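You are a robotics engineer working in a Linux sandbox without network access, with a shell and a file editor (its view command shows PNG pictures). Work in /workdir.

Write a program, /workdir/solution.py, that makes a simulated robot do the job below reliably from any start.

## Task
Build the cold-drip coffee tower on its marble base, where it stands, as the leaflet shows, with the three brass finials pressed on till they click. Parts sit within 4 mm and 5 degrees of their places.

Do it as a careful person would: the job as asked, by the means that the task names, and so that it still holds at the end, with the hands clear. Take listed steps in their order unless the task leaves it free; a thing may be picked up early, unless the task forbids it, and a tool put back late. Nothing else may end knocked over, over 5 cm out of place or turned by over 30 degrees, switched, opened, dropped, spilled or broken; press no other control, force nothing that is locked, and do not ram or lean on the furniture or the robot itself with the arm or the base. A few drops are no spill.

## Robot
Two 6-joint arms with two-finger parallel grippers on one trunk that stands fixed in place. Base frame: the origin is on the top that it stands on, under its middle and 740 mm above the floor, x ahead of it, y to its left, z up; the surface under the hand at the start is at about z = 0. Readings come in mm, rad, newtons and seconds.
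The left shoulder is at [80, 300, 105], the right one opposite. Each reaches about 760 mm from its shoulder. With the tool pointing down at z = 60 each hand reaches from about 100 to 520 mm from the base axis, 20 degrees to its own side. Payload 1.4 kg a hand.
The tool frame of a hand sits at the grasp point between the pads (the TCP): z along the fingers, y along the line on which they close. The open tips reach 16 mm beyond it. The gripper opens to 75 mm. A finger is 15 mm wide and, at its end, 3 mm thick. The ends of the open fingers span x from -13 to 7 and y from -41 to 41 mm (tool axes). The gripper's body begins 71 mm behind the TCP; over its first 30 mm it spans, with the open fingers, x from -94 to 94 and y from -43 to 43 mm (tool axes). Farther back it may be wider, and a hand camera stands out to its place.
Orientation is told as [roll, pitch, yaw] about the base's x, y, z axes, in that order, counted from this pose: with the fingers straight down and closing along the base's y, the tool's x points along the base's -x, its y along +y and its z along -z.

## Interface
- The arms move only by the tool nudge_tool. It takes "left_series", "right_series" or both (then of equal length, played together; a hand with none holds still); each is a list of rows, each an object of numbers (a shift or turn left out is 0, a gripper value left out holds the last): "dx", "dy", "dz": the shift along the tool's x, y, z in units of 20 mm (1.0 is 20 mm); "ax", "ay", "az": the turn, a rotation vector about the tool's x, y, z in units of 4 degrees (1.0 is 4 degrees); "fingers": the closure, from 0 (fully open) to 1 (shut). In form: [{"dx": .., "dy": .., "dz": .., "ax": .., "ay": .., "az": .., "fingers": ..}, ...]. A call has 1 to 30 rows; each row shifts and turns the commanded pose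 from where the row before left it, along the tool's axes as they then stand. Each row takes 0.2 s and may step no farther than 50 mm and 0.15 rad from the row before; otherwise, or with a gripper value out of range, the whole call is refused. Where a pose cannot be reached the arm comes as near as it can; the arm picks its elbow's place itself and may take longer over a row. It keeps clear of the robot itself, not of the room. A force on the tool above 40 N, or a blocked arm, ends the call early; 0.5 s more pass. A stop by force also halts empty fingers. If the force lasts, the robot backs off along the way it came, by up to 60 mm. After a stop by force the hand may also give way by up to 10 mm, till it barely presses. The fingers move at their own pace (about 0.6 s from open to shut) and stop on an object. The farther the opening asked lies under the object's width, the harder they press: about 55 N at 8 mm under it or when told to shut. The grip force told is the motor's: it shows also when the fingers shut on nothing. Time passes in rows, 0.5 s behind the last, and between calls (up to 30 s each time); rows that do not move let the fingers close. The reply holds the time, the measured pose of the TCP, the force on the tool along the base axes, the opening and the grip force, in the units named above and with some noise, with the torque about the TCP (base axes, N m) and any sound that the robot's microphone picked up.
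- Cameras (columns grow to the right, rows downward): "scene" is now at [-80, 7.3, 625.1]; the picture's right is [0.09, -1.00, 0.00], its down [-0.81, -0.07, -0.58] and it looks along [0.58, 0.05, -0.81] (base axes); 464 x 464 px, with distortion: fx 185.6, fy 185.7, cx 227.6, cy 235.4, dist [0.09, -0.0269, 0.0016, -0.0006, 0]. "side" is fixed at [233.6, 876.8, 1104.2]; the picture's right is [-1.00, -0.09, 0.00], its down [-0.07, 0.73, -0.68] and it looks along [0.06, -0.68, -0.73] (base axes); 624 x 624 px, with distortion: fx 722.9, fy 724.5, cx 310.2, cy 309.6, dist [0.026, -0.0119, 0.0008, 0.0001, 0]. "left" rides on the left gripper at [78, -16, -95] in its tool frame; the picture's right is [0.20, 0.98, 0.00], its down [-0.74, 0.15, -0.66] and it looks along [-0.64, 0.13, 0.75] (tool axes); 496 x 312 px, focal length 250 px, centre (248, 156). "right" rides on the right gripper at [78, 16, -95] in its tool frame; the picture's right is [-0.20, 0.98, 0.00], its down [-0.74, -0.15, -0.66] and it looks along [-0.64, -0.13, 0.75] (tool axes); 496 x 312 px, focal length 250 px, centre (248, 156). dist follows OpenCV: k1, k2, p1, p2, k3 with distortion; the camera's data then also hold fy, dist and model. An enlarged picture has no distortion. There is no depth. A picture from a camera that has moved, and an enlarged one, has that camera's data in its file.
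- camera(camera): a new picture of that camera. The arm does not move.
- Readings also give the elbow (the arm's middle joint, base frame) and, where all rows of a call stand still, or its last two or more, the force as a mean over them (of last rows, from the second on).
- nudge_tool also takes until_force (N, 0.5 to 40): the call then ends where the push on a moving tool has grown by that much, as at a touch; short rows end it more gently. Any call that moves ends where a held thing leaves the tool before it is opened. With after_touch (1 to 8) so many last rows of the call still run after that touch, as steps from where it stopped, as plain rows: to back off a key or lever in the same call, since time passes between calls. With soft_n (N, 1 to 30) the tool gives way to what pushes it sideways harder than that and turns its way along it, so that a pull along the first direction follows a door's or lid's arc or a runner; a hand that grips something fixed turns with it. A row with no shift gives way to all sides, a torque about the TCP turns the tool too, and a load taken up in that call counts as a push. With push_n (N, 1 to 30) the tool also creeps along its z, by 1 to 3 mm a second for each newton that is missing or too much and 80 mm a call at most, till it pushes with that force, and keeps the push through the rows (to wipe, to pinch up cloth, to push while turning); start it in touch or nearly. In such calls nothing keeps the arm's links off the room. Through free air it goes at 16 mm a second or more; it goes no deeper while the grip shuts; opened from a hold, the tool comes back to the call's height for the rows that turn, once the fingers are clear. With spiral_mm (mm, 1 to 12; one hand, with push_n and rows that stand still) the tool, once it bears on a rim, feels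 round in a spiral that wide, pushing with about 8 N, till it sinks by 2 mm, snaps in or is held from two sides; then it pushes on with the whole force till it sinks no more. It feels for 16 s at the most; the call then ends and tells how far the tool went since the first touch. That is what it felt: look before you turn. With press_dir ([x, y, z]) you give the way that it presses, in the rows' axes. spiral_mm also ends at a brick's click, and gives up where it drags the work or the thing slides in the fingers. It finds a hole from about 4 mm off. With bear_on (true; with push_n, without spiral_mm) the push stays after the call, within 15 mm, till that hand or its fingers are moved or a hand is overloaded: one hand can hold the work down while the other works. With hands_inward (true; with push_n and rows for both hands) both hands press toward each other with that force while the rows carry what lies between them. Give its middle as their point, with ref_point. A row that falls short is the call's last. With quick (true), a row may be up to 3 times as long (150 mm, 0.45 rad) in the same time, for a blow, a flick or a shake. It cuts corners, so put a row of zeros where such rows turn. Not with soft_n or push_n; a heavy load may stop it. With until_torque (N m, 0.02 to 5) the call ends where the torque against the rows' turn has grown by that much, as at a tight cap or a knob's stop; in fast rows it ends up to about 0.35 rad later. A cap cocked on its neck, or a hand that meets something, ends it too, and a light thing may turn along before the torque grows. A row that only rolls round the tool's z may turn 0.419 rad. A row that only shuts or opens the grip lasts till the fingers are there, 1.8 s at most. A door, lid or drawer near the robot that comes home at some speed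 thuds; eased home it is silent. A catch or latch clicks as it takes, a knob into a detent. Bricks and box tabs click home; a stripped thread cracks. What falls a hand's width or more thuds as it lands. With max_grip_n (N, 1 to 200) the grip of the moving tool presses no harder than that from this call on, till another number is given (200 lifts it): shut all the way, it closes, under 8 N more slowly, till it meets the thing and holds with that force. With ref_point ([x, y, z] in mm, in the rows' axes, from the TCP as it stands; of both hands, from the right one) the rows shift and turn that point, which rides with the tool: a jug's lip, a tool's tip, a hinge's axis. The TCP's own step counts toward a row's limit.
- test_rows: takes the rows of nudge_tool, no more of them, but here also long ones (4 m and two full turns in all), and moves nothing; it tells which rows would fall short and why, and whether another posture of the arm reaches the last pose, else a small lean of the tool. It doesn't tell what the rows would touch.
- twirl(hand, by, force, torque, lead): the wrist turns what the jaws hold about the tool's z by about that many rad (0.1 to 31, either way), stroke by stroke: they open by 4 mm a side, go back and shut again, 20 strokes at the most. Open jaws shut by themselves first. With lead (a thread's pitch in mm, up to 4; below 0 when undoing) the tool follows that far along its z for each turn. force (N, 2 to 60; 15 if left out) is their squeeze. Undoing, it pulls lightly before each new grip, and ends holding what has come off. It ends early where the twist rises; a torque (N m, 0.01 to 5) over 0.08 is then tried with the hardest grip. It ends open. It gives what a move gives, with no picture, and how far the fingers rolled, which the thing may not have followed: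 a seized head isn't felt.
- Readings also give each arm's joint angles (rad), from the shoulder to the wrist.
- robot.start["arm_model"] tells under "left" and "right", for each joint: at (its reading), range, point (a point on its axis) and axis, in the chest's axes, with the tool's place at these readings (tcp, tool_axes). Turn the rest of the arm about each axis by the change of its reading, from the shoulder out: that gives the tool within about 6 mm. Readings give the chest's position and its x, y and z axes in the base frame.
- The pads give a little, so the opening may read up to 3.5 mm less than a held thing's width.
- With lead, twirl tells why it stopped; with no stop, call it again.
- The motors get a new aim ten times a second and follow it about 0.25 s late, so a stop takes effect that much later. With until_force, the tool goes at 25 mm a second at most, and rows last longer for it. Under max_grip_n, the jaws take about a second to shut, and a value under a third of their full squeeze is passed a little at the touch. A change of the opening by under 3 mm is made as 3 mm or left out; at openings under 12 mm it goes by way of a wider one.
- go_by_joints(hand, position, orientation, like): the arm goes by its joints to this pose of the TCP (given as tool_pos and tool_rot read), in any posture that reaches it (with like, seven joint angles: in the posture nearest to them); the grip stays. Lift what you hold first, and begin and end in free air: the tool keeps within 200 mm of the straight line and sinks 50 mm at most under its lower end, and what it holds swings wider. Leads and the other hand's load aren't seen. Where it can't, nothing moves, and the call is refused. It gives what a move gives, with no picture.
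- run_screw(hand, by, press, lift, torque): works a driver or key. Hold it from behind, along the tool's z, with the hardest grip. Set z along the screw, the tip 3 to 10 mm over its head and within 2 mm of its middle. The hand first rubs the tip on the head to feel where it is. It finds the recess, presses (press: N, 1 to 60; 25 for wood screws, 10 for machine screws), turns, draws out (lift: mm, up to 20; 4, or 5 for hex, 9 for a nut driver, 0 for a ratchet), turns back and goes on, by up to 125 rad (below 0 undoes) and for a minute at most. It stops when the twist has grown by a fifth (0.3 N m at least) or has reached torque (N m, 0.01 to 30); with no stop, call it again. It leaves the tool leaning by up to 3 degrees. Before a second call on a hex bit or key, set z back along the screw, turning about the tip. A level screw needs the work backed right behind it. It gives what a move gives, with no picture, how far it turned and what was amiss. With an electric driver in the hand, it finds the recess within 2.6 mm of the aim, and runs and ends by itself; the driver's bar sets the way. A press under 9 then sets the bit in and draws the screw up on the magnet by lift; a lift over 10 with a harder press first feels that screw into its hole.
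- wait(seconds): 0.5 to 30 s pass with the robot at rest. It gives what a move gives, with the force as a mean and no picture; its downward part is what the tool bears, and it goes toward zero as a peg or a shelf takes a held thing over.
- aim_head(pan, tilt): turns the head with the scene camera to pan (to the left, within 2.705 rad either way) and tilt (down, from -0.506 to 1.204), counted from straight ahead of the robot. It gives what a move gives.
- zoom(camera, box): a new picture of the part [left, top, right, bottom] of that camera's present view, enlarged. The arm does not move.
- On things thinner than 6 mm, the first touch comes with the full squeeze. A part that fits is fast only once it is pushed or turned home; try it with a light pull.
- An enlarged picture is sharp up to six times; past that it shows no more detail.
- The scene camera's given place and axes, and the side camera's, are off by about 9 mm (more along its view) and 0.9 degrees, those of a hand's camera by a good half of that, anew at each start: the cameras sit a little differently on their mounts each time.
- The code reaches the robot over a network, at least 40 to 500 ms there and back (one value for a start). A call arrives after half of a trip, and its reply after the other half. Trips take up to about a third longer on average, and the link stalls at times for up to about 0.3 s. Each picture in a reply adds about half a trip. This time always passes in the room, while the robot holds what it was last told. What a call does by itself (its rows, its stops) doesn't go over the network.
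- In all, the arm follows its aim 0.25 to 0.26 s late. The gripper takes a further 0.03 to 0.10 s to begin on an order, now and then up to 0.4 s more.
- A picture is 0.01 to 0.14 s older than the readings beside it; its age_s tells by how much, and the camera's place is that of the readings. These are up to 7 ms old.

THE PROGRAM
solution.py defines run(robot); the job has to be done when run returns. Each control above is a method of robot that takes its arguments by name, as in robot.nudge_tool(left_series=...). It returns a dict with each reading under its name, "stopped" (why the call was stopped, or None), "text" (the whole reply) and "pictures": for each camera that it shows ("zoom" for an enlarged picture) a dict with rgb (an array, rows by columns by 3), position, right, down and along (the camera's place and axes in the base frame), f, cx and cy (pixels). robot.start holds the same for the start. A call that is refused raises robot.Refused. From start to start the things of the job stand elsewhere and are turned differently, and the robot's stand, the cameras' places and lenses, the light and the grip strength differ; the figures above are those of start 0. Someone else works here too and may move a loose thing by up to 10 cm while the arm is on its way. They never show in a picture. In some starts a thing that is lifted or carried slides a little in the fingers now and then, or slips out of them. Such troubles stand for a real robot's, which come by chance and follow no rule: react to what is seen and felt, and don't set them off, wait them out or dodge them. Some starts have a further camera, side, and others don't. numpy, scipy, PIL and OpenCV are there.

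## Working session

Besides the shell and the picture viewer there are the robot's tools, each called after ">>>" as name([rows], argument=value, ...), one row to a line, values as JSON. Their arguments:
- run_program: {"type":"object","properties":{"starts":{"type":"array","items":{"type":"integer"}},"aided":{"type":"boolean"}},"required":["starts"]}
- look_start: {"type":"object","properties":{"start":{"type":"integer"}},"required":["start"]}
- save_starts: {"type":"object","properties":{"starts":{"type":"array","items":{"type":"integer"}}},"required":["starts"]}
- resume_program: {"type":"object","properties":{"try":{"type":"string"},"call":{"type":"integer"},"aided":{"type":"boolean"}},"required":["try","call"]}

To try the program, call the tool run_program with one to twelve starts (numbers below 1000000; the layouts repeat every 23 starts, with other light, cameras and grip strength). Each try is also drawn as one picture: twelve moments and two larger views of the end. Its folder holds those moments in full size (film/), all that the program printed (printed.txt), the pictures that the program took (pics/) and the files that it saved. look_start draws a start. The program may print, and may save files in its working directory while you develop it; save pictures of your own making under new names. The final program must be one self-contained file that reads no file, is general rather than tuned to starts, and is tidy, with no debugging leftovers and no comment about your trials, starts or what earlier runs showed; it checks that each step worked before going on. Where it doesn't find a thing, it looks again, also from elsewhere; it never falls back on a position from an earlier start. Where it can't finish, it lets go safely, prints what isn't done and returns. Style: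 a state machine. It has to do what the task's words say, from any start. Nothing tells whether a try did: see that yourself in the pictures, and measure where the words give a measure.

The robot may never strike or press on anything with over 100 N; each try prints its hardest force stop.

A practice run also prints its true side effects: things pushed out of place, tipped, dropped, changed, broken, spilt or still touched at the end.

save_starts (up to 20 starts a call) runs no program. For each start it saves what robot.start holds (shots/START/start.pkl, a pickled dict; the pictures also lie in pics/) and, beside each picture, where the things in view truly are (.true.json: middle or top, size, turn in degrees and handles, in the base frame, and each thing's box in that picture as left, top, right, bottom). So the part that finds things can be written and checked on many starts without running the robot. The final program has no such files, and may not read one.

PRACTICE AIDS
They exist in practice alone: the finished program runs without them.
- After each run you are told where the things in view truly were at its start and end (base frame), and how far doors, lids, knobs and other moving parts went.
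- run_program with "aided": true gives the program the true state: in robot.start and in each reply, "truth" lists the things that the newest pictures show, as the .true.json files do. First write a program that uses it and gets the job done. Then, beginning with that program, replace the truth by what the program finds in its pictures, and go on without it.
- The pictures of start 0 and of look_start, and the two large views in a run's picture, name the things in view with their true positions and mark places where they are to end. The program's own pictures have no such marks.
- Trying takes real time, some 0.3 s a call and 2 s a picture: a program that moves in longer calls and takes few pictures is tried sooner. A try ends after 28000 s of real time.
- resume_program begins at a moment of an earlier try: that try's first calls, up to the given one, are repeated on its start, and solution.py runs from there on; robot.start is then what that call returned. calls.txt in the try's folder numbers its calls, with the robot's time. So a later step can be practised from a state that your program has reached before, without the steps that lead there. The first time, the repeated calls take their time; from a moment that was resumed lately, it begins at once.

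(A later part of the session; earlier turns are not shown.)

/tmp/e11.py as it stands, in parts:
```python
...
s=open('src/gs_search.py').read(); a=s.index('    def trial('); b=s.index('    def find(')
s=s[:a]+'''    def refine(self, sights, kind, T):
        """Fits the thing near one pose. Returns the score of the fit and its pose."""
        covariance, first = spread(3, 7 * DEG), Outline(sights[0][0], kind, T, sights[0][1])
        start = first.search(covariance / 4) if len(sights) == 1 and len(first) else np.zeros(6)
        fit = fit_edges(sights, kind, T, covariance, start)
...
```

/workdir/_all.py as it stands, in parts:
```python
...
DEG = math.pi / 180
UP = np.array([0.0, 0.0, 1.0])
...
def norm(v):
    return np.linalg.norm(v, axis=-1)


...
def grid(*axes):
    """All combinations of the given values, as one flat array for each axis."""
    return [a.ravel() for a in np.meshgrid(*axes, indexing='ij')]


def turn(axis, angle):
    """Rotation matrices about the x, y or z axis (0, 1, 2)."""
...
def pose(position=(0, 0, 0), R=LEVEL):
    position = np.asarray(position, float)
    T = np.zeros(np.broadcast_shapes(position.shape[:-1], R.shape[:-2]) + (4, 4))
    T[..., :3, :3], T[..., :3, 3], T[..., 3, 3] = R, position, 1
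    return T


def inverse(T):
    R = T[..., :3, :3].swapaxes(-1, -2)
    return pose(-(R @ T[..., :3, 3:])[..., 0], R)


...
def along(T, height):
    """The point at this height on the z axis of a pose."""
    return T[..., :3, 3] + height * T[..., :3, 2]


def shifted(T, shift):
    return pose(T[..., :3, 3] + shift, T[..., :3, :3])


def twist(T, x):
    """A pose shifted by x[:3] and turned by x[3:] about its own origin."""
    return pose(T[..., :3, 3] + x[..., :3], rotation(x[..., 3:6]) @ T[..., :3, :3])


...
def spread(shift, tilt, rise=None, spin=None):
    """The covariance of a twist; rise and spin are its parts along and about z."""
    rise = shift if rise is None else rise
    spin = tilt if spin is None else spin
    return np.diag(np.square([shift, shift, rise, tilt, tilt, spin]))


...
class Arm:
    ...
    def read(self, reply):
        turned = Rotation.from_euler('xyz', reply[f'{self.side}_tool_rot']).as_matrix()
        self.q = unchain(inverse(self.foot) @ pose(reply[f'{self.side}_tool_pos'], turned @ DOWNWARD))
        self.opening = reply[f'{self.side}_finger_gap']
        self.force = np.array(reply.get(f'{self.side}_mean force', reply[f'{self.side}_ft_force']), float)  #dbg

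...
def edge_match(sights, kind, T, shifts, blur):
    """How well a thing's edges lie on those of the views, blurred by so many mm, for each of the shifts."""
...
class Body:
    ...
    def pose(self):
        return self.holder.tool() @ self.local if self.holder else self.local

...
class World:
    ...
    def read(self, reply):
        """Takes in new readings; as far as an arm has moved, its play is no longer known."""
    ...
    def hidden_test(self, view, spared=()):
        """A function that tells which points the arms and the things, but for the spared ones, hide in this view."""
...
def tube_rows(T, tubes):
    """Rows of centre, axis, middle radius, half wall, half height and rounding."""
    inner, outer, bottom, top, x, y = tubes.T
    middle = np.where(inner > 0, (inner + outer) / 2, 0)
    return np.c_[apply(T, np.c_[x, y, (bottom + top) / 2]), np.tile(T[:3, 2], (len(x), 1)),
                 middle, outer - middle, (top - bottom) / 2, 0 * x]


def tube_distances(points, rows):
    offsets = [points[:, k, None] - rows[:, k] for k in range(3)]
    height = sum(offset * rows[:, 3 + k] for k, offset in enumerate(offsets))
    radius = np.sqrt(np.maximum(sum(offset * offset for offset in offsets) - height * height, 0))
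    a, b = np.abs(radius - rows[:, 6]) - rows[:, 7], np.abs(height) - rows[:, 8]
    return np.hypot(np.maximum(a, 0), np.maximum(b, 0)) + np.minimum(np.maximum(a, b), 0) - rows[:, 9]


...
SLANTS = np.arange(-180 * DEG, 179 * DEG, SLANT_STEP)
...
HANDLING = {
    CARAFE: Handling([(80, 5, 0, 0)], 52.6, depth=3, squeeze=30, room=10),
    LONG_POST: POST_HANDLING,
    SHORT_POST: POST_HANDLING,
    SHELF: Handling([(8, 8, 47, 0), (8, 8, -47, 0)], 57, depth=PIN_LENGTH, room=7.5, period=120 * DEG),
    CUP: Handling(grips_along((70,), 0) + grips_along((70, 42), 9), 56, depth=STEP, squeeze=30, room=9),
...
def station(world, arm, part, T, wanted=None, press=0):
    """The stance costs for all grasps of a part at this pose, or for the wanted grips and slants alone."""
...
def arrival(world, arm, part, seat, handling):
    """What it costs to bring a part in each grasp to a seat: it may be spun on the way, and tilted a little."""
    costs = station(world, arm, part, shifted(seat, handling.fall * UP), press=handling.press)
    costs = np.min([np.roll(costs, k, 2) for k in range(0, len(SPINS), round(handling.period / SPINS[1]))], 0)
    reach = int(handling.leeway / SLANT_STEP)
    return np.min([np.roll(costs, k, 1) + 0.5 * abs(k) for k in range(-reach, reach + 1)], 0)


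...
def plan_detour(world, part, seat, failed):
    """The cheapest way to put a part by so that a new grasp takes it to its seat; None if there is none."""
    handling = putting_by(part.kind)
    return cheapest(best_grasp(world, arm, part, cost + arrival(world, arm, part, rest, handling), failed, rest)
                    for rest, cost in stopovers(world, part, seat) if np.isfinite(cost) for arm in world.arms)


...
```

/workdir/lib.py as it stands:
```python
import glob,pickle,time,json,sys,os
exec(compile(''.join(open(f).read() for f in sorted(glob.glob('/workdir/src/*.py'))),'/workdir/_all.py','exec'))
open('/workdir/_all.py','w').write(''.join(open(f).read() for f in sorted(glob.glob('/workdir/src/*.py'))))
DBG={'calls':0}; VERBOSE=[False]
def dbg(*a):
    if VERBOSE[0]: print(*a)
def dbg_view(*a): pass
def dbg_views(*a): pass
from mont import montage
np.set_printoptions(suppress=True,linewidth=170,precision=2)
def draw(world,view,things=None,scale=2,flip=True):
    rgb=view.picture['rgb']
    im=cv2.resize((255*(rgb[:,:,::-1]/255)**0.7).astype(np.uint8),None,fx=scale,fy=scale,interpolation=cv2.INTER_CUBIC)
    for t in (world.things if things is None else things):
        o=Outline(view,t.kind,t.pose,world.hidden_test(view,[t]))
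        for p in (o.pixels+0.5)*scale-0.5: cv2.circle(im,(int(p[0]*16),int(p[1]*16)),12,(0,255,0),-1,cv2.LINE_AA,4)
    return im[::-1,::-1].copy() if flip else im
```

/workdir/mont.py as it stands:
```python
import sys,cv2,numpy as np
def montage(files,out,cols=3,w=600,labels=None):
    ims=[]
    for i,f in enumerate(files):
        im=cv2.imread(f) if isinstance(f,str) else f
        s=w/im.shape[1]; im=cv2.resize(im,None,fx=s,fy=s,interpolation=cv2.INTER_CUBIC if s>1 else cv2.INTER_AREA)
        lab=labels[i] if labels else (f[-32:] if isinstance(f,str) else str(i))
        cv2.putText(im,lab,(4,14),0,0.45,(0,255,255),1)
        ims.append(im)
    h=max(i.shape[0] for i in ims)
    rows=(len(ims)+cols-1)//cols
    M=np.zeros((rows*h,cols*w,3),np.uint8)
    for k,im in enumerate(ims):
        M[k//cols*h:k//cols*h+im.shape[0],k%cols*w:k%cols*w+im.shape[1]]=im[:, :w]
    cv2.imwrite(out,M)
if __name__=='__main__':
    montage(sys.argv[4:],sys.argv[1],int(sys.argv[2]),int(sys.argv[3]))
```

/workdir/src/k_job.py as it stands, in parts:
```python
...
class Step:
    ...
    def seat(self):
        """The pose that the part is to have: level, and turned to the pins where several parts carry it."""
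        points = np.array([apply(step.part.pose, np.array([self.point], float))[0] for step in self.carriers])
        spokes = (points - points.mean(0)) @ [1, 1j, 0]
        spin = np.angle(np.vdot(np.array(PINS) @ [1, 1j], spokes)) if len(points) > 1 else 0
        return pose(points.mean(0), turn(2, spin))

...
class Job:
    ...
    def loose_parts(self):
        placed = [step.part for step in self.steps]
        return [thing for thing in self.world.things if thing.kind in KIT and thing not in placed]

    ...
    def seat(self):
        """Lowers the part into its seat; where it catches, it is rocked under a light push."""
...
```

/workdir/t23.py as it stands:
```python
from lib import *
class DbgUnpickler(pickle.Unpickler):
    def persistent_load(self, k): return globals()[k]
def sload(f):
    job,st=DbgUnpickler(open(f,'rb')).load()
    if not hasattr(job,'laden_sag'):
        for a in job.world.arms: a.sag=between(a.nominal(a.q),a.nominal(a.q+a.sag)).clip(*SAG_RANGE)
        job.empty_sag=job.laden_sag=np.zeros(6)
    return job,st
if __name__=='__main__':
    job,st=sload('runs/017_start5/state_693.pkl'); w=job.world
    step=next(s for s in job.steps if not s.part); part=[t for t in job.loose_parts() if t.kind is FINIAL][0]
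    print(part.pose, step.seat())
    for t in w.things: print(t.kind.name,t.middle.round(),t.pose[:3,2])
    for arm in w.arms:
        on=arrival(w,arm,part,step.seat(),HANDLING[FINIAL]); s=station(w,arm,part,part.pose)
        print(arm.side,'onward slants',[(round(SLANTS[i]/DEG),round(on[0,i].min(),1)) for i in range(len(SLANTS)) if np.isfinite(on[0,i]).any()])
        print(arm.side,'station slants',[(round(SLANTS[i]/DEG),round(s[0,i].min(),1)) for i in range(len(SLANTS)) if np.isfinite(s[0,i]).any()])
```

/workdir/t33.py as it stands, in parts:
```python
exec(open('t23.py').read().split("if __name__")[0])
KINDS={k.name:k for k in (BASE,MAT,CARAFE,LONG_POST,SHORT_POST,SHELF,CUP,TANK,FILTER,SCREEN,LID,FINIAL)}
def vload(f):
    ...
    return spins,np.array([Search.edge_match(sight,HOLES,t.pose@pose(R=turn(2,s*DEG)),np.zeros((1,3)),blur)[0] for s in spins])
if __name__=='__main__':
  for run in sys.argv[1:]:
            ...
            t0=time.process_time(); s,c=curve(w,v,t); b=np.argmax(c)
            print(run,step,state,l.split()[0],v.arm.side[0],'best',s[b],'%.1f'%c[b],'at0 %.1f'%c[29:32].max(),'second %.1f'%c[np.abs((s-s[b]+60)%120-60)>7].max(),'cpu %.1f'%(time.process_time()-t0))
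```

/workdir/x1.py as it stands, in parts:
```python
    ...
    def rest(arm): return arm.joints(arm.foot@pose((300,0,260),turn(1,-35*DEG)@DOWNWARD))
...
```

```bash
cd /workdir && cat > t70.py <<'EOF'
exec(open('t33.py').read().split("if __name__")[0])
def swung(w, view, part, T0):
    sights, tool = [(view, w.hidden_test(view, [part]))], part.holder.tool()
    local = inverse(tool) @ T0
    swings, slides = grid(np.arange(-70, 71, 7) * DEG, np.arange(-60, 61, 10))
    poses = tool @ pose(R=turn(1, swings)) @ local @ pose(slides[:, None] * UP)
    gripped = [tube_distances(along(tool, 4)[None], tube_rows(T, part.kind.tubes * [0, 1, 1, 1, 1, 1])).min() < 6 for T in poses]
    poses = poses[gripped]
    shifts = np.transpose(grid(np.linspace(-8, 8, 7), [0], np.linspace(-8, 8, 7))) @ tool[:3, :3].T
    matches = np.array([edge_match(sights, part.kind, T, shifts, 1.5) for T in poses])
    return [(matches[i].max(), shifted(poses[i], shifts[np.argmax(matches[i])])) for i in np.argsort(-matches.max(1))[:5]]
def test(f, show=None):
    w, v = vload(f)
    part = next((t for t in w.things if w.flags[t][0]), None)
    if part is None: return
    T0 = part.pose
    arm = min(w.arms, key=lambda a: norm(a.tool()[:3, 3] - part.middle))
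    part.local, part.holder = inverse(arm.tool()) @ T0, arm
    t0 = time.process_time()
    f0 = w.fit(v, part.kind, T0, [part], spread(1.5, 2 * DEG))
    res = []
    for m, T in swung(w, v, part, T0):
        fit = w.fit(v, part.kind, T, [part], spread(3, 3 * DEG))
        if fit: res.append((fit.support, m, twist(T, fit.step), fit.count))
    res.sort(key=itemgetter(0), reverse=True)
    def fmt(T):
        L = inverse(arm.tool()) @ T; h = -(L[:3, 3] @ L[:3, 2])
        return 'grip h %.0f y %.1f off %.1f slant %.0f' % (h, (L[:3, 3] + h * L[:3, 2])[1], (L[:3, 3] + h * L[:3, 2]) @ np.cross(L[:3, 2], [0, 1, 0]), math.atan2(L[0, 2], -L[2, 2]) / DEG)
    print(f[-18:], 'own' if v.arm is arm else 'obs', part.kind.name, 'now', f0 and '%.2f n%d' % (f0.support, f0.count), fmt(T0), '|', ' | '.join('%.2f m%.0f n%d %s' % (s, m, n, fmt(T)) for s, m, T, n in res[:2]), 'cpu %.1f' % (time.process_time() - t0))
    if show is not None and res:
        part.local = inverse(arm.tool()) @ res[0][2]
        show.append(draw(w, v, [part], 1.2))
if __name__ == '__main__':
    show = []
    for i in range(53, 84): test('runs/027_start121/v%03d.pkl' % i, show)
    for i, im in enumerate(show[:16]): cv2.imwrite('v/s%02d.png' % i, im)
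EOF
python t70.py && python mont.py v/m1.png 4 480 v/s0[0-9].png v/s1[0-1].png
```

```text
Traceback (most recent call last):
  File "/workdir/t70.py", line 1, in <module>
    exec(open('t33.py').read().split("if __name__")[0])
    ~~~~^^^^^^^^^^^^^^^^^^^^^^^^^^^^^^^^^^^^^^^^^^^^^^^
  File "<string>", line 1
    exec(open('t23.py').read().split("
                                     ^
SyntaxError: unterminated string literal (detected at line 1)
```

```bash
cd /workdir && sed -i '1s/.*/exec(open("t33.py").read().split("\\nif __name__")[0])/' t70.py && head -2 t70.py && python t70.py && python mont.py v/m1.png 4 480 v/s0[0-9].png v/s1[0-1].png
```

```text
exec(open("t33.py").read().split("\nif __name__")[0])
def swung(w, view, part, T0):
_start121/v053.pkl own long post now 0.75 n79 grip h 78 y -0.3 off -0.2 slant -60 | 0.75 m20 n79 grip h 78 y -0.4 off 0.7 slant -62 | 0.74 m18 n81 grip h 80 y -0.9 off 2.9 slant -57 cpu 3.6
_start121/v054.pkl own long post now 0.62 n78 grip h 72 y -0.7 off 9.5 slant -67 | 0.86 m26 n90 grip h 115 y -0.2 off 9.8 slant -68 | 0.85 m24 n91 grip h 114 y -0.2 off 9.8 slant -66 cpu 3.7
_start121/v055.pkl obs long post now 0.71 n62 grip h 73 y -0.7 off 9.4 slant -67 | 0.85 m26 n54 grip h 113 y 0.2 off 9.1 slant -67 | 0.84 m26 n56 grip h 105 y 0.0 off 9.1 slant -67 cpu 3.5
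_start121/v056.pkl own long post now 0.55 n78 grip h 73 y -0.7 off 9.4 slant -67 | 0.85 m17 n103 grip h 117 y -0.2 off 10.5 slant -83 | 0.85 m18 n103 grip h 117 y -0.2 off 10.5 slant -83 cpu 3.4
_start121/v057.pkl obs long post now 0.47 n100 grip h 73 y -0.7 off 9.5 slant -67 | 0.84 m23 n47 grip h 108 y -2.4 off 10.4 slant -82 | 0.83 m23 n47 grip h 118 y -2.5 off 10.5 slant -82 cpu 3.0
_start121/v058.pkl own long post now 0.41 n84 grip h 73 y -0.7 off 9.5 slant -67 | 0.84 m11 n127 grip h 124 y -0.4 off 10.2 slant -108 | 0.84 m11 n126 grip h 124 y -0.5 off 10.5 slant -107 cpu 4.1
_start121/v059.pkl obs long post now 0.40 n43 grip h 73 y -0.7 off 9.6 slant -67 | 0.82 m19 n45 grip h 114 y -1.0 off 9.7 slant -108 | 0.66 m18 n69 grip h 97 y -1.6 off 9.8 slant -108 cpu 3.0
_start121/v060.pkl obs long post now 0.38 n34 grip h 73 y -0.7 off 9.6 slant -67 | 0.85 m11 n39 grip h 118 y -2.2 off 10.4 slant -107 | 0.81 m19 n44 grip h 112 y 0.2 off 8.8 slant -109 cpu 3.0
_start121/v061.pkl obs long post now 0.48 n82 grip h 73 y -0.7 off 9.6 slant -67 | 0.88 m22 n48 grip h 117 y -5.7 off 9.2 slant -109 | 0.66 m19 n64 grip h 102 y -3.6 off 9.3 slant -109 cpu 3.3
_start121/v062.pkl own long post now 0.45 n79 grip h 73 y -0.8 off 9.6 slant -67 | 0.84 m10 n126 grip h 123 y -0.3 off 9.7 slant -109 | 0.84 m10 n128 grip h 125 y -0.5 off 10.5 slant -108 cpu 3.9
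_start121/v063.pkl own long post now 0.52 n80 grip h 73 y -0.7 off 9.6 slant -67 | 0.85 m11 n127 grip h 123 y -0.3 off 9.6 slant -109 | 0.85 m10 n126 grip h 121 y -0.1 off 8.9 slant -110 cpu 3.8
_start121/v064.pkl obs long post now 0.52 n62 grip h 73 y -0.7 off 9.6 slant -66 | 0.77 m15 n39 grip h 113 y 4.8 off 10.2 slant -108 | 0.73 m15 n45 grip h 105 y 5.0 off 10.2 slant -108 cpu 3.0
_start121/v065.pkl obs long post now 0.41 n79 grip h 73 y -0.7 off 9.6 slant -66 | 0.85 m20 n46 grip h 120 y -1.6 off 8.1 slant -109 | 0.84 m16 n47 grip h 118 y -3.6 off 7.3 slant -110 cpu 3.0
_start121/v066.pkl obs long post now 0.42 n83 grip h 73 y -0.7 off 9.6 slant -66 | 0.63 m7 n37 grip h 104 y -1.1 off 10.8 slant -109 | 0.62 m7 n27 grip h 35 y -1.2 off -2.1 slant -16 cpu 3.1
_start121/v067.pkl own long post now 0.57 n78 grip h 73 y -0.8 off 9.6 slant -66 | 0.84 m10 n127 grip h 122 y -0.3 off 9.6 slant -109 | 0.83 m11 n125 grip h 120 y 0.0 off 8.7 slant -110 cpu 3.7
_start121/v068.pkl obs long post now 0.42 n67 grip h 73 y -0.8 off 9.6 slant -66 | 0.68 m7 n53 grip h 62 y -0.7 off 3.8 slant -29 | 0.67 m7 n55 grip h 62 y -1.7 off 3.4 slant -30 cpu 3.1
_start121/v069.pkl own long post now 0.55 n79 grip h 73 y -0.8 off 9.6 slant -66 | 0.85 m10 n127 grip h 122 y -0.3 off 9.6 slant -109 | 0.84 m10 n126 grip h 120 y 0.0 off 8.8 slant -110 cpu 3.8
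_start121/v070.pkl obs long post now 0.55 n25 grip h 73 y -0.8 off 9.6 slant -66 | 0.64 m7 n53 grip h 42 y -2.3 off -8.9 slant -29 | 0.52 m8 n59 grip h 73 y -0.1 off 10.4 slant -115 cpu 3.2Traceback (most recent call last):
  File "/workdir/t70.py", line 35, in <module>
    for i in range(53, 84): test('runs/027_start121/v%03d.pkl' % i, show)
                            ~~~~^^^^^^^^^^^^^^^^^^^^^^^^^^^^^^^^^^^^^^^^^
  File "/workdir/t70.py", line 22, in test
    for m, T in swung(w, v, part, T0):
                ~~~~~^^^^^^^^^^^^^^^^
  File "/workdir/t70.py", line 11, in swung
    return [(matches[i].max(), shifted(poses[i], shifts[np.argmax(matches[i])])) for i in np.argsort(-matches.max(1))[:5]]
                                                                                                      ~~~~~~~~~~~^^^
    return umr_maximum(a, axis, None, out, keepdims, initial, where)
numpy.exceptions.AxisError: axis 1 is out of bounds for array of dimension 1
```

```bash
cd /workdir && cat > t71.py <<'EOF'
exec(open("t70.py").read().split("\nif __name__")[0])
import collections
stats=collections.defaultdict(list); todo=[]
for run in sorted(glob.glob('runs/027_start*')+glob.glob('runs/025_start*')):
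    if run.endswith('t121') or not os.path.exists(run+'/log.txt'): continue
    state=None; step=''; side=''
    for l in open(run+'/log.txt'):
        if l[0]=='[': state=l.split(']')[0][1:]
        if ' cost ' in l:
            step=l.split(' cost ')[0].rsplit(' ',1); side=step[1][0]; step=step[0].rstrip(' 123')
        if l.startswith('   v') and state in('CARRY','SEAT') and step:
            p=l.split(); key={'lower shelf':'shelf','upper shelf':'shelf'}.get(step,step.split()[0])
            f=run+'/'+p[0]+'.pkl'
            if not os.path.exists(f): continue
            sup=[float(x.split(':')[1]) for x in p[4:] if x.split(':')[0]==key]
            if sup:
                stats[step,'own' if p[1]==side else 'obs'].append(min(sup))
                if p[1]==side and min(sup)<0.75: todo.append((f,step,min(sup)))
for k in sorted(stats): print(k,len(stats[k]),np.percentile(stats[k],[0,2,10,50,90]))
print(len(todo),collections.Counter(t[1] for t in todo))
pickle.dump(todo,open('/tmp/todo.pkl','wb'))
EOF
python t71.py; grep -n "SETBACK\|!!" runs/027_start{116,144,130,122}/log.txt | cut -c1-260
```

```text
('brew cup', 'obs') 70 [0.75 0.76 0.77 0.8  0.84]
('brew cup', 'own') 67 [0.76 0.77 0.78 0.81 0.84]
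('carafe', 'obs') 65 [0.62 0.62 0.65 0.68 0.73]
('carafe', 'own') 63 [0.48 0.5  0.66 0.73 0.78]
('drip screen', 'obs') 60 [0.74 0.76 0.77 0.8  0.82]
('drip screen', 'own') 60 [0.77 0.77 0.78 0.8  0.83]
('filter disc', 'obs') 42 [0.85 0.86 0.86 0.87 0.87]
('filter disc', 'own') 48 [0.81 0.82 0.83 0.85 0.86]
('finial', 'obs') 180 [0.73 0.76 0.78 0.82 0.85]
('finial', 'own') 167 [0.65 0.72 0.78 0.82 0.85]
('lid', 'obs') 71 [0.72 0.73 0.76 0.8  0.83]
('lid', 'own') 84 [0.45 0.6  0.72 0.77 0.81]
('long post', 'obs') 205 [0.74 0.77 0.81 0.86 0.88]
('long post', 'own') 208 [0.58 0.64 0.7  0.76 0.83]
('lower shelf', 'obs') 65 [0.73 0.75 0.8  0.83 0.85]
('lower shelf', 'own') 63 [0.82 0.82 0.83 0.85 0.86]
('short post', 'obs') 190 [0.72 0.8  0.82 0.86 0.88]
('short post', 'own') 186 [0.61 0.66 0.69 0.76 0.82]
('upper shelf', 'obs') 62 [0.7  0.71 0.74 0.79 0.84]
('upper shelf', 'own') 60 [0.82 0.83 0.84 0.85 0.86]
('water tank', 'obs') 67 [0.21 0.62 0.74 0.77 0.79]
('water tank', 'own') 67 [0.5  0.73 0.77 0.8  0.82]
209 Counter({'short post': 75, 'long post': 63, 'carafe': 38, 'lid': 24, 'finial': 6, 'water tank': 3})
runs/027_start116/log.txt:328:   !! stopped in row 26 (left hand): the held thing left the tool; the commanded pose is now the measured one {} []
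runs/027_start116/log.txt:329:SETBACK filter disc the left arm was stopped on its way
runs/027_start116/log.txt:335:SETBACK filter disc the part is not where it was
runs/027_start116/log.txt:369:SETBACK filter disc what is to bear the part is not as it was
runs/027_start116/log.txt:403:SETBACK brew cup the part sits askew
runs/027_start116/log.txt:409:SETBACK brew cup the part is not where it was
runs/027_start116/log.txt:652:SETBACK short post 2 the part is not in its place
runs/027_start116/log.txt:796:   !! None {'heard': 'snap'} ['heard: snap']
runs/027_start116/log.txt:841:   !! None {'heard': 'snap'} ['heard: snap']
runs/027_start116/log.txt:887:   !! None {'heard': 'snap'} ['heard: snap']
runs/027_start116/log.txt:941:   !! stopped in row 1 (right hand): the held thing left the tool; the commanded pose is now the measured one {} []
runs/027_start144/log.txt:277:   !! stopped in row 8 (left hand): the held thing left the tool; the commanded pose is now the measured one {} []
runs/027_start144/log.txt:278:SETBACK lower shelf the left arm was stopped on its way
runs/027_start144/log.txt:420:SETBACK drip screen no grasp serves
runs/027_start144/log.txt:434:SETBACK drip screen no grasp serves
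runs/027_start144/log.txt:685:   !! None {'heard': 'snap'} ['heard: snap']
runs/027_start144/log.txt:729:   !! None {'heard': 'snap'} ['heard: snap']
runs/027_start144/log.txt:772:   !! None {'heard': 'snap'} ['heard: snap']
runs/027_start130/log.txt:370:SETBACK drip screen no grasp serves
runs/027_start130/log.txt:647:   !! None {'heard': 'snap'} ['heard: snap']
runs/027_start130/log.txt:690:   !! None {'heard': 'snap'} ['heard: snap']
runs/027_start130/log.txt:770:   !! None {'heard': 'snap'} ['heard: snap']
runs/027_start122/log.txt:322:SETBACK brew cup the part does not go into its place
runs/027_start122/log.txt:633:   !! None {'heard': 'snap'} ['heard: snap']
runs/027_start122/log.txt:674:   !! None {'heard': 'snap'} ['heard: snap']
runs/027_start122/log.txt:719:   !! None {'heard': 'snap'} ['heard: snap']
```

```bash
cd /workdir && sed -n 318,425p runs/027_start116/log.txt | grep -v "steer\|aim \|push \|trial" | cut -c1-150; echo ------; sed -n 935,950p runs/027_start116/log.txt | cut -c1-150;  echo ------; sed -n 628,655p runs/027_start116/log.txt | cut -c1-150
```

```text
   v088 r lock 0.85 brew:0.84 shelf:0.86 long:0.82 long:0.87
   offset [ 1.2 -0.8  0.8] [-0.1 -0.5  0.1] F [ 0.66 -0.31  0.21] doubt 0.27
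[RELEASE] t=705 cpu=210 call=321
[CHECK] t=714 cpu=210 call=324
   v089 l lock 0.72 brew:0.83 shelf:0.84 long:0.72
   v090 r lock 0.72 brew:0.83 shelf:0.84 long:0.81 long:0.87
   offset [-0.5 -0.1  0.3] [ 0.4  0.8 -0.1] F [ 0.51 -0.87  0.54] doubt 0.26
[CHOOSE] t=715 cpu=212 call=327
filter disc left cost 2.7 slant 45 from [516. 331.  30.] [-0.    0.38  0.93] rest False
[REACH] t=715 cpu=212 call=327
   !! stopped in row 26 (left hand): the held thing left the tool; the commanded pose is now the measured one {} []
SETBACK filter disc the left arm was stopped on its way
[RECOVER] t=732 cpu=213 call=330
[CHOOSE] t=732 cpu=213 call=330
filter disc left cost 2.8 slant 45 from [516. 331.  30.] [-0.    0.38  0.93] rest False
[REACH] t=732 cpu=213 call=330
   v091 l lock 0.57 filter:0.35
SETBACK filter disc the part is not where it was
[RECOVER] t=736 cpu=214 call=333
[CHOOSE] t=736 cpu=214 call=333
[FIND] t=736 cpu=214 call=333
   set_344 3
   v092 l lock 0.85 filter:0.88
   v093 l lock 0.81 filter:0.86
   v094 l lock 0.77 filter:0.87
[CHOOSE] t=761 cpu=219 call=344
filter disc left cost 2.7 slant 45 from [512. 356.  24.] [ 0. -0.  1.] rest False
[REACH] t=761 cpu=219 call=344
   v095 l lock 0.8 filter:0.84
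[GRASP] t=774 cpu=220 call=348
   v096 l lock 0.82 filter:0.82
   gap 12.8 for 14
   v097 l lock 0.8 filter:0.86
   in hand [ 1.6 -0.4 -0.9] [ 0.4  0.3 -0.3] gap 12.8
[CARRY] t=788 cpu=221 call=356
   v098 l lock 0.56 filter:0.85 brew:0.48 shelf:0.88
   v099 r lock 0.42 brew:0.28 filter:0.87 shelf:0.79 long:0.84 long:0.76
   offset [-4.9  7.3 46.6] [3.3 2.4 0.1] F [0.16 0.42 0.18] doubt 0.45
[SEAT] t=803 cpu=225 call=362
   v100 l lock 0.53 filter:0.85 brew:0.35 shelf:0.88
   v101 r lock 0.35 brew:0.21 filter:0.87 shelf:0.88 long:0.85
   offset [ 1.9 -0.7 64.5] [-0.3 -0.9  0. ] F [-0.11 -0.12 -0.49] doubt 0.43
SETBACK filter disc what is to bear the part is not as it was
[RECOVER] t=810 cpu=228 call=367
   v102 l lock 0.62 filter:0.84
[CARRY] t=819 cpu=231 call=371
   v103 l lock 0.74 mat:0.82 filter:0.86
[SEAT] t=836 cpu=233 call=375
   v104 l lock 0.74 mat:0.82 filter:0.83
   v105 r lock 0.7 mat:0.86
   offset [-0.2  2.   5.3] [ 0.5 -0.1  0.1] F [-0.02  0.2  -0.29] doubt 0.73
   v106 l lock 0.75 mat:0.83 filter:0.83
   v107 r lock 0.71 mat:0.85
   offset [ 2.2 -5.6  3. ] [-1.2 -0.6 -0. ] F [-0.07  0.76  2.53] doubt 1.05
[RELEASE] t=851 cpu=236 call=387
[CHECK] t=859 cpu=236 call=390
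   v108 l lock 0.74 mat:0.84 filter:0.85
   v109 r lock 0.7 mat:0.85
   offset [ 0.1 -0.6  2.8] [-0.2  0.3  0. ] F [ 0.28 -0.39 -0.01] doubt 0.85
[CHOOSE] t=860 cpu=237 call=393
[CHECK] t=860 cpu=237 call=393
   WIDE brew cup 0.22 0.64 [ -9.4 -15.2 -10.4] [  4.2 -10.5  -0.1] 
   v110 l lock 0.77 marble:0.75 long:0.82 shelf:0.84 long:0.87 brew:0.64 long:0.80
   v111 r lock 0.64 shelf:0.85 brew:0.20 long:0.87 long:0.79 marble:0.83
   offset [-10.  -15.3 -10. ] [ 10.3  -5.3 -74.8] F [ 0.28 -0.39 -0.01] doubt 5.41
   v112 r lock 0.54 brew:0.27 shelf:0.87 long:0.83
   offset [-10.  -15.3 -10. ] [ 10.3  -5.3 -74.8] F [ 0.72 -0.07  0.12] doubt 5.77
   v113 r lock 0.63 shelf:0.84 brew:0.34 long:0.86 marble:0.84 long:0.80
   offset [-10.  -15.3 -10. ] [ 10.3  -5.3 -74.8] F [ 0.17 -0.01 -0.06] doubt 6.11
SETBACK brew cup the part sits askew
[RECOVER] t=882 cpu=244 call=401
[CHOOSE] t=882 cpu=244 call=401
brew cup right cost 0.5 slant 45 from [416. -68. 160.] [-0.17 -0.08  0.98] rest False
[REACH] t=882 cpu=245 call=401
   v114 r lock 0.59 shelf:0.86 brew:0.16 carafe:0.72 water:0.81 long:0.87 long:0.89
SETBACK brew cup the part is not where it was
[RECOVER] t=897 cpu=248 call=405
[CHOOSE] t=897 cpu=248 call=405
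[FIND] t=897 cpu=248 call=405
   set_414 3
   v115 r lock 0.81 
   v116 r lock 0.8 
   v117 r lock 0.79 
   set_466 16
------
   v268 r lock 0.77 water:0.87 shelf:0.87
   v269 l lock 0.6 water:0.83 shelf:0.82
   offset [-1.2  1.6 -0.2] [ 0.   0.8 -0. ] F [0.55 0.4  0.38] doubt 0.38
[CHOOSE] t=2061 cpu=449 call=960
lid right cost 3.5 slant 45 from [ 640. -364.   15.] [0. 0. 1.] rest False
[REACH] t=2061 cpu=449 call=960
   !! stopped in row 1 (right hand): the held thing left the tool; the commanded pose is now the measured one {} []
   v270 r lock 0.79 lid:0.79
[GRASP] t=2081 cpu=450 call=966
   steer [9.8 1.5 5.2] [ 0.3  0.2 -0.1]
   steer [ 0.1  0.1 -0.2] [-0.   0.   0.2]
   steer [ 12.  -0. -21.] [-0.   0.   0.2]
   v271 r lock 0.73 lid:0.77
   steer [  8.8   1.3 -14.9] [0.1 0.2 0.1]
   steer [-0.3 -1.7 -0.3] [ 0.  0. -0.]
   steer [-0.2  0.5 -0.2] [ 0.  -0.   0.1]
------
   v186 r lock 0.77 short:0.77
   in hand [-0.5  0.1  0.1] [ 0.  -0.3 -0.1] gap 17.8
[CARRY] t=1443 cpu=352 call=652
   v187 r lock 0.86 short:0.77 shelf:0.89
   v188 l lock 0.83 shelf:0.82 short:0.84 long:0.83
   offset [ 0.  -0.2 23.3] [-0.5  0.6  0.1] F [-0.21 -0.41 -0.17] doubt 0.33
[SEAT] t=1458 cpu=355 call=658
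   steer [-0.6 -0.4 -6.3] [ 0.5 -0.6 -0.1]
   steer [-0.8  0.4  2.8] [ 0.5 -0.5 -0.1]
   v189 r lock 0.84 short:0.76 shelf:0.88
   v190 l lock 0.83 shelf:0.81 short:0.84
   offset [ 1.1 -0.7 16.5] [-0.3 -0.4 -0.4] F [ 0.58  0.27 -0.24] doubt 0.27
   steer [-0.7  0.4 -2.5] [0.3 0.4 0.4]
   steer [ 0.1 -0.5 -0.9] [-0.   0.  -0.1]
   aim 9.9 reads [ 0.3  0.4 10.8] [ 0.  -0.   0.1] F [-0.3  0.6  1. ]
   aim 4.9 reads [0.7 0.4 6.9] [ 0.2 -0.2  0. ] F [ 0.3  0.1 -0.5]
   aim -5.0 reads [3.1 2.6 0.6] [ 0.8 -0.8  0. ] F [-0.9  0.2  0.3]
   v191 r lock 0.83 short:0.75 shelf:0.86
   v192 l lock 0.81 shelf:0.80 short:0.81
   offset [2.3 3.1 0.6] [ 1.  -0.7  0.4] F [-0.05  0.13  0.75] doubt 0.26
   v193 l lock 0.79 short:0.80 shelf:0.80 marble:0.78
   offset [2.3 3.4 0.5] [ 1.8 -0.7  0.4] F [-0.38 -0.05  1.01] doubt 0.66
   v194 l lock 0.83 short:0.82 shelf:0.85
   offset [2.8 4.5 1.1] [ 0.9 -0.7  0.3] F [-0.02 -0.08  0.8 ] doubt 0.89
SETBACK short post 2 the part is not in its place
[RECOVER] t=1491 cpu=362 call=676
   v195 r lock 0.85 short:0.77
[CARRY] t=1498 cpu=362 call=680
```

```bash
cd /workdir && sed -n 415,452p runs/027_start144/log.txt | cut -c1-170; echo -----; sed -n 366,388p runs/027_start130/log.txt | cut -c1-170; echo -----; sed -n 296,324p runs/027_start122/log.txt | cut -c1-150
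```

```text
   v115 r lock 0.82 shelf:0.86 brew:0.83 long:0.80
   offset [-0.  0.  0.] [-0.   0.1 -0.3] F [-0.29  0.24 -0.37] doubt 2.50
   v116 r lock 0.81 shelf:0.86 brew:0.85 long:0.88 long:0.83 long:0.87
   offset [-0.  0.  0.] [-0.   0.1 -0.4] F [-0.44  0.41 -0.28] doubt 3.20
[CHOOSE] t=758 cpu=267 call=399
SETBACK drip screen no grasp serves
[RECOVER] t=758 cpu=271 call=399
[CHOOSE] t=758 cpu=271 call=399
[FIND] t=758 cpu=271 call=399
   v117 r lock 0.74 
   set_404 1
   holder drip screen 0
   holder drip screen 0
   trial drip screen [5, 5, 5, 3, 4] colour 0.36 (array([ 436., -358.,   24.]), array([-0.03, -0.03, -1.  ]))
   trial drip screen [3, 4, 3, 4, 4] colour 0.26 (array([ 448., -352.,   20.]), array([0.33, 0.11, 0.94]))
   trial drip screen [10, 11, 10, 10, 4] colour 0.25 (array([ 487., -350.,   26.]), array([ 0.08, -0.12, -0.99]))
   trial drip screen [31, 31, 31, 31, 6] colour 0.24 (array([ 500., -345.,   18.]), array([ 0., -0.,  1.]))
   v118 r lock None 
[CHOOSE] t=774 cpu=276 call=404
SETBACK drip screen no grasp serves
[RECOVER] t=774 cpu=280 call=404
[CHOOSE] t=774 cpu=280 call=404
[FIND] t=774 cpu=280 call=404
   v119 r lock 0.79 
   set_408 1
   holder drip screen 0
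   holder drip screen 0
   trial drip screen [15, 32, 14, 7, 13] colour 0.37 (array([ 497., -344.,   20.]), array([ 0.01, -0.  ,  1.  ]))
   v120 r lock None 
[CHOOSE] t=790 cpu=282 call=408
drip screen right cost 4.6 slant 45 from [ 499. -345.   19.] [-0. -0.  1.] rest False
[REACH] t=790 cpu=286 call=408
   v121 r lock 0.81 water:0.81 lid:0.82 shelf:0.88
[GRASP] t=804 cpu=288 call=412
   steer [-0.5 -1.5  0.1] [-0.1  0.3 -0.3]
   steer [  8.   -9.9 -20.7] [-0.1  0.3 -0.3]
   v122 r lock 0.79 
   steer [  5.9  -5.7 -13.8] [ 0.1 -0.2  0.2]
-----
   offset [-0.  0.  0.] [-0.1  0.  -0. ] F [-0.74  0.38 -0.77] doubt 2.50
   v106 r lock 0.81 shelf:0.87 brew:0.84 long:0.80 long:0.84 long:0.87
   offset [-0.  0.  0.] [-0.  0. -0.] F [-0.49  0.42 -0.44] doubt 3.20
[CHOOSE] t=774 cpu=227 call=368
SETBACK drip screen no grasp serves
[RECOVER] t=774 cpu=231 call=368
[CHOOSE] t=774 cpu=231 call=368
[FIND] t=774 cpu=231 call=368
   v107 r lock 0.63 
   set_373 1
   holder drip screen 0
   holder drip screen 0
   trial drip screen [4, 3, 2, 4, 2] colour 0.34 (array([ 423., -309.,   27.]), array([-0.08, -0.01, -1.  ]))
   trial drip screen [3, 3, 3, 2, 2] colour 0.29 (array([ 456., -303.,   31.]), array([0.09, 0.19, 0.98]))
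   trial drip screen [0, 3, 0, 3, 3] colour 0.25 (array([ 442., -274.,   25.]), array([-0.02, -0.03,  1.  ]))
   trial drip screen [3, 3, 3, 4, 4] colour 0.25 (array([ 454., -259.,   27.]), array([ 0.24, -0.2 ,  0.95]))
[CHOOSE] t=789 cpu=235 call=373
[FIND] t=789 cpu=235 call=373
   set_383 3
   holder drip screen 0
   holder drip screen 0
   trial drip screen [18, 12, 17, 15, 14] colour 0.38 (array([ 486., -287.,   18.]), array([0.01, 0.  , 1.  ]))
   trial drip screen [6, 6, 5, 6, 5] colour 0.27 (array([ 466., -302.,   32.]), array([-0.01, -0.2 ,  0.98]))
-----
   steer [-0.4 -1.2  4.2] [-0.3 -0.6 -0.1]
   v082 l lock 0.84 brew:0.80
   in hand [ 0.9 -1.3 -1.1] [ 0.8 -1.4 -0.8] gap 55.3
[CARRY] t=575 cpu=210 call=301
   v083 l lock 0.8 brew:0.84 shelf:0.87
   v084 r lock 0.7 brew:0.78 shelf:0.70 long:0.84 long:0.87 long:0.84
   offset [ 1.6  1.8 49.4] [ 0.1 -0.6 -0.1] F [ 0.21  0.1  -0.47] doubt 0.30
[SEAT] t=590 cpu=213 call=308
   steer [ -0.8  -1.7 -11.4] [-0.1  0.6  0.1]
   steer [0.7 0.2 1.1] [-0.4 -0.1  0.2]
   v085 l lock 0.86 brew:0.83 shelf:0.86
   v086 r lock 0.69 brew:0.80 shelf:0.71 long:0.78 long:0.87
   offset [-0.9  0.2 36.6] [ 0.4  0.  -0.2] F [ 0.66 -0.48 -0.08] doubt 0.24
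   steer [ 0.8  0.3 -1.6] [-0.4 -0.   0.2]
   steer [-0.6 -0.  -0.9] [-0.  -0.1 -0. ]
   aim 30.9 reads [-0.7 -0.3 28.2] [ 0.1  0.1 -0.1] F [ 1.2 -0.4 -0.2]
   aim 23.2 reads [ 0.   0.2 22.1] [ 0.   0.1 -0. ] F [ 0.6 -0.8 -1. ]
   aim 10.1 reads [ 1.5 -2.6 14.2] [-0.8 -0.9 -0.1] F [ 0.5 -0.3  1.3]
   aim -1.9 reads [ 7.5 -7.6 13.1] [-1.9 -2.4 -0.1] F [-0.6  0.6  1.3]
   push 2.5 reads [-7.5  4.8  5. ] [ 1.4  2.4 -0. ] F [ 0.3 -0.7  0.1]
   push 2.5 reads [-4.   2.2  4.4] [0.5 1.3 0. ] F [ 0.  -0.4  1.6]
   push 0.75 reads [-3.2  1.4  4.9] [0.7 1.1 0.2] F [0.5 0.3 0.9]
   push 1.5 reads [-2.6  1.3  4.6] [0.7 1.2 0.1] F [ 0.2 -1.2  1.9]
   push 3 reads [-3.7  0.8  3.8] [0.7 1.1 0.2] F [ 1.7 -0.4  2.3]
   push 4.5 reads [-3.9  1.5  3.1] [0.6 1.4 0.3] F [ 0.9 -1.3  3.5]
   push 6 reads [-4.1  1.4  2.7] [0.6 1.2 0.2] F [ 1.1 -0.2  5.1]
SETBACK brew cup the part does not go into its place
[RECOVER] t=640 cpu=215 call=324
   v087 l lock 0.82 brew:0.83
```

```bash
cd /workdir && for f in runs/02[0157]_start*/log.txt; do awk -v f=$f '/^\[/{s=$1} / cost /{st=$1" "$2" "$3} /left the tool/{print f, s, st, $3,$4,$5}' $f; done; python mont.py v/m1.png 3 520 runs/027_start116/v08[7-9].jpg runs/027_start116/v090.jpg runs/027_start116/v26[89].jpg
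```

```text
runs/020_start48/log.txt [CARRY] finial 2 left in row 6
runs/020_start56/log.txt [REACH] lid right cost in row 1
runs/020_start57/log.txt [CARRY] water tank right in row 5
runs/020_start62/log.txt [REACH] lid right cost in row 1
runs/020_start64/log.txt [GRASP] upper shelf left in row 3
runs/020_start64/log.txt [CARRY] finial 1 left in row 21
runs/020_start68/log.txt [CARRY] upper shelf left in row 10
runs/021_start49/log.txt [CARRY] upper shelf right in row 9
runs/021_start49/log.txt [CARRY] finial 3 right in row 18
runs/021_start53/log.txt [REACH] filter disc left in row 1
runs/021_start53/log.txt [GRASP] upper shelf right in row 7
runs/021_start53/log.txt [CARRY] upper shelf right in row 4
runs/021_start53/log.txt [CARRY] finial 1 right in row 1
runs/021_start55/log.txt [CARRY] carafe left cost in row 13
runs/021_start55/log.txt [CARRY] drip screen right in row 7
runs/021_start55/log.txt [CARRY] finial 2 left in row 13
runs/025_start98/log.txt [CARRY] water tank right in row 17
runs/027_start115/log.txt [GRASP] lower shelf left in row 7
runs/027_start115/log.txt [GRASP] upper shelf left in row 4
runs/027_start115/log.txt [CARRY] finial 1 left in row 10
runs/027_start116/log.txt [REACH] filter disc left in row 26
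runs/027_start116/log.txt [REACH] lid right cost in row 1
runs/027_start118/log.txt [CARRY] brew cup left in row 7
runs/027_start118/log.txt [CARRY] lid right cost in row 10
runs/027_start144/log.txt [CARRY] lower shelf left in row 8
```

View /workdir/v/m1.png

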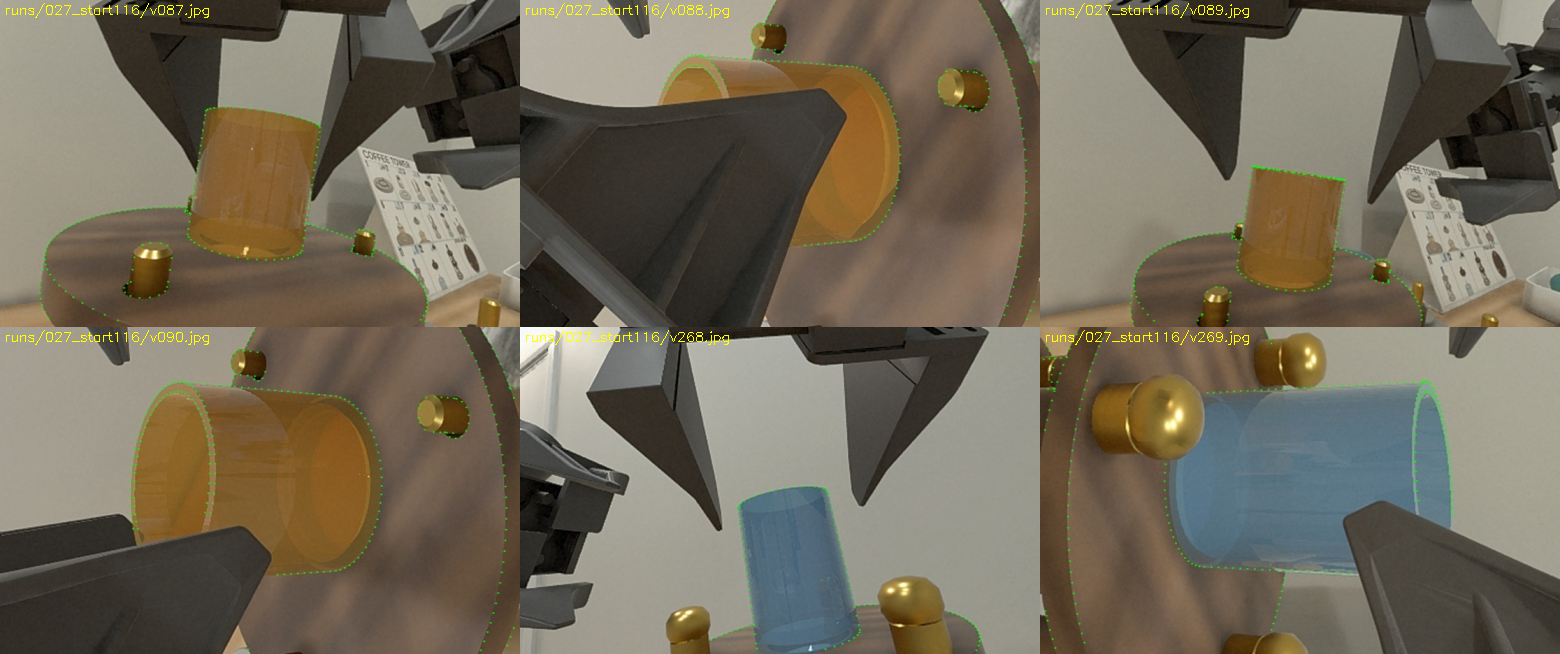

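```bash
cd /workdir && cat t23.py | head -20; cat > t72.py <<'EOF'
exec(open('t23.py').read().split("if __name__")[0])
for f in ['runs/027_start144/state_399.pkl','runs/027_start144/state_408.pkl','runs/027_start130/state_368.pkl']:
    job,_=sload(f); w=job.world
    step=next(s for s in job.steps if not s.part); part=next(t for t in job.loose_parts() if t.kind is step.kind)
    print(f,step.name,part.pose[:3,3],part.pose[:3,2],'mat',w.mat.pose[:3,3])
    print([(t.kind.name,(t.middle-part.middle).round()) for t in job.loose_parts() if 0<norm(t.middle-part.middle)<170])
    for arm in w.arms:
        on=arrival(w,arm,part,step.seat(),HANDLING[part.kind]); st=station(w,arm,part,part.pose)
        print(arm.side,'arrive',{int(round(SLANTS[i]/DEG)):round(float(on[0,i].min()),1) for i in range(len(SLANTS)) if np.isfinite(on[0,i].min())})
        print(arm.side,'pick',{int(round(SLANTS[i]/DEG)):round(float(st[0,i].min()),1) for i in range(len(SLANTS)) if np.isfinite(st[0,i].min())})
    print('detour',(p:=plan_detour(w,part,step.seat(),[])) and (p.cost,p.arm.side,p.rest[:3,3]))
EOF
python t72.py
```

```text
from lib import *
class DbgUnpickler(pickle.Unpickler):
    def persistent_load(self, k): return globals()[k]
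def sload(f):
    job,st=DbgUnpickler(open(f,'rb')).load()
    if not hasattr(job,'laden_sag'):
        for a in job.world.arms: a.sag=between(a.nominal(a.q),a.nominal(a.q+a.sag)).clip(*SAG_RANGE)
        job.empty_sag=job.laden_sag=np.zeros(6)
    return job,st
if __name__=='__main__':
    job,st=sload('runs/017_start5/state_693.pkl'); w=job.world
    step=next(s for s in job.steps if not s.part); part=[t for t in job.loose_parts() if t.kind is FINIAL][0]
    print(part.pose, step.seat())
    for t in w.things: print(t.kind.name,t.middle.round(),t.pose[:3,2])
    for arm in w.arms:
        on=arrival(w,arm,part,step.seat(),HANDLING[FINIAL]); s=station(w,arm,part,part.pose)
        print(arm.side,'onward slants',[(round(SLANTS[i]/DEG),round(on[0,i].min(),1)) for i in range(len(SLANTS)) if np.isfinite(on[0,i]).any()])
        print(arm.side,'station slants',[(round(SLANTS[i]/DEG),round(s[0,i].min(),1)) for i in range(len(SLANTS)) if np.isfinite(s[0,i]).any()])
runs/027_start144/state_399.pkl drip screen [ 499.32 -344.29    8.08] [0.01 0.   1.  ] mat [423.39  -3.55   8.04]
[('shelf', array([-150.,   66.,    6.])), ('water tank', array([-27.,  72.,  16.])), ('lid', array([ 67., 102.,   1.]))]
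left arrive {-70: 3.0, -65: 2.2, -60: 1.8, -55: 2.0, -50: 3.0, -45: 2.4, -40: 2.3, 35: 1.9, 40: 0.7, 45: 0.6, 50: 0.5, 55: 0.5, 60: 0.5, 65: 0.4, 70: 0.4, 75: 0.4, 80: 0.5, 85: 0.6, 90: 0.8, 95: 1.5}
left pick {}
right arrive {-70: 3.1, -65: 2.5, -60: 2.9, -50: 2.2, -45: 1.9, -40: 1.8, 35: 2.8, 40: 0.7, 45: 0.6, 50: 0.5, 55: 0.5, 60: 0.5, 65: 0.4, 70: 0.4, 75: 0.4, 80: 0.5, 85: 0.6, 90: 0.8, 95: 1.4, 100: 3.0}
right pick {}
detour None
runs/027_start144/state_408.pkl drip screen [ 498.86 -344.48    8.2 ] [-0. -0.  1.] mat [423.41  -3.54   8.04]
[('shelf', array([-150.,   66.,    6.])), ('water tank', array([-27.,  72.,  16.])), ('lid', array([ 67., 102.,   1.]))]
left arrive {-70: 3.0, -65: 2.2, -60: 1.8, -55: 2.0, -50: 3.2, -45: 2.5, -40: 2.3, 35: 1.9, 40: 0.7, 45: 0.6, 50: 0.5, 55: 0.5, 60: 0.5, 65: 0.4, 70: 0.4, 75: 0.4, 80: 0.5, 85: 0.6, 90: 0.8, 95: 1.5}
left pick {}
right arrive {-70: 3.1, -65: 2.5, -60: 2.9, -50: 2.3, -45: 2.0, -40: 1.8, 35: 2.4, 40: 0.7, 45: 0.6, 50: 0.5, 55: 0.5, 60: 0.5, 65: 0.4, 70: 0.4, 75: 0.4, 80: 0.5, 85: 0.6, 90: 0.8, 95: 1.4, 100: 3.0}
right pick {45: 4.0}
detour (np.float64(7.481228183648984), 'right', array([193.77, 132.06,   0.04]))
runs/027_start130/state_368.pkl drip screen [ 482.78 -287.24   19.5 ] [-0.06 -0.09 -0.99] mat [428.99  47.96   7.88]
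[('shelf', array([-126.,   63.,   17.])), ('lid', array([65., 89., 14.]))]
left arrive {-70: 2.9, -65: 2.2, -60: 1.8, -55: 1.7, -50: 1.4, -45: 1.4, -40: 1.8, 35: 0.7, 40: 0.6, 45: 0.5, 50: 0.5, 55: 0.5, 60: 0.5, 65: 0.4, 70: 0.4, 75: 0.4, 80: 0.5, 85: 0.6, 90: 0.8, 95: 1.5}
left pick {}
right arrive {-70: 3.3, -65: 2.4, -60: 1.9, -55: 1.8, -50: 1.6, 45: 0.7, 50: 0.6, 55: 0.5, 60: 0.5, 65: 0.5, 70: 0.4, 75: 0.4, 80: 0.5, 85: 0.6, 90: 0.8, 95: 1.4, 100: 2.9}
right pick {}
detour None
```

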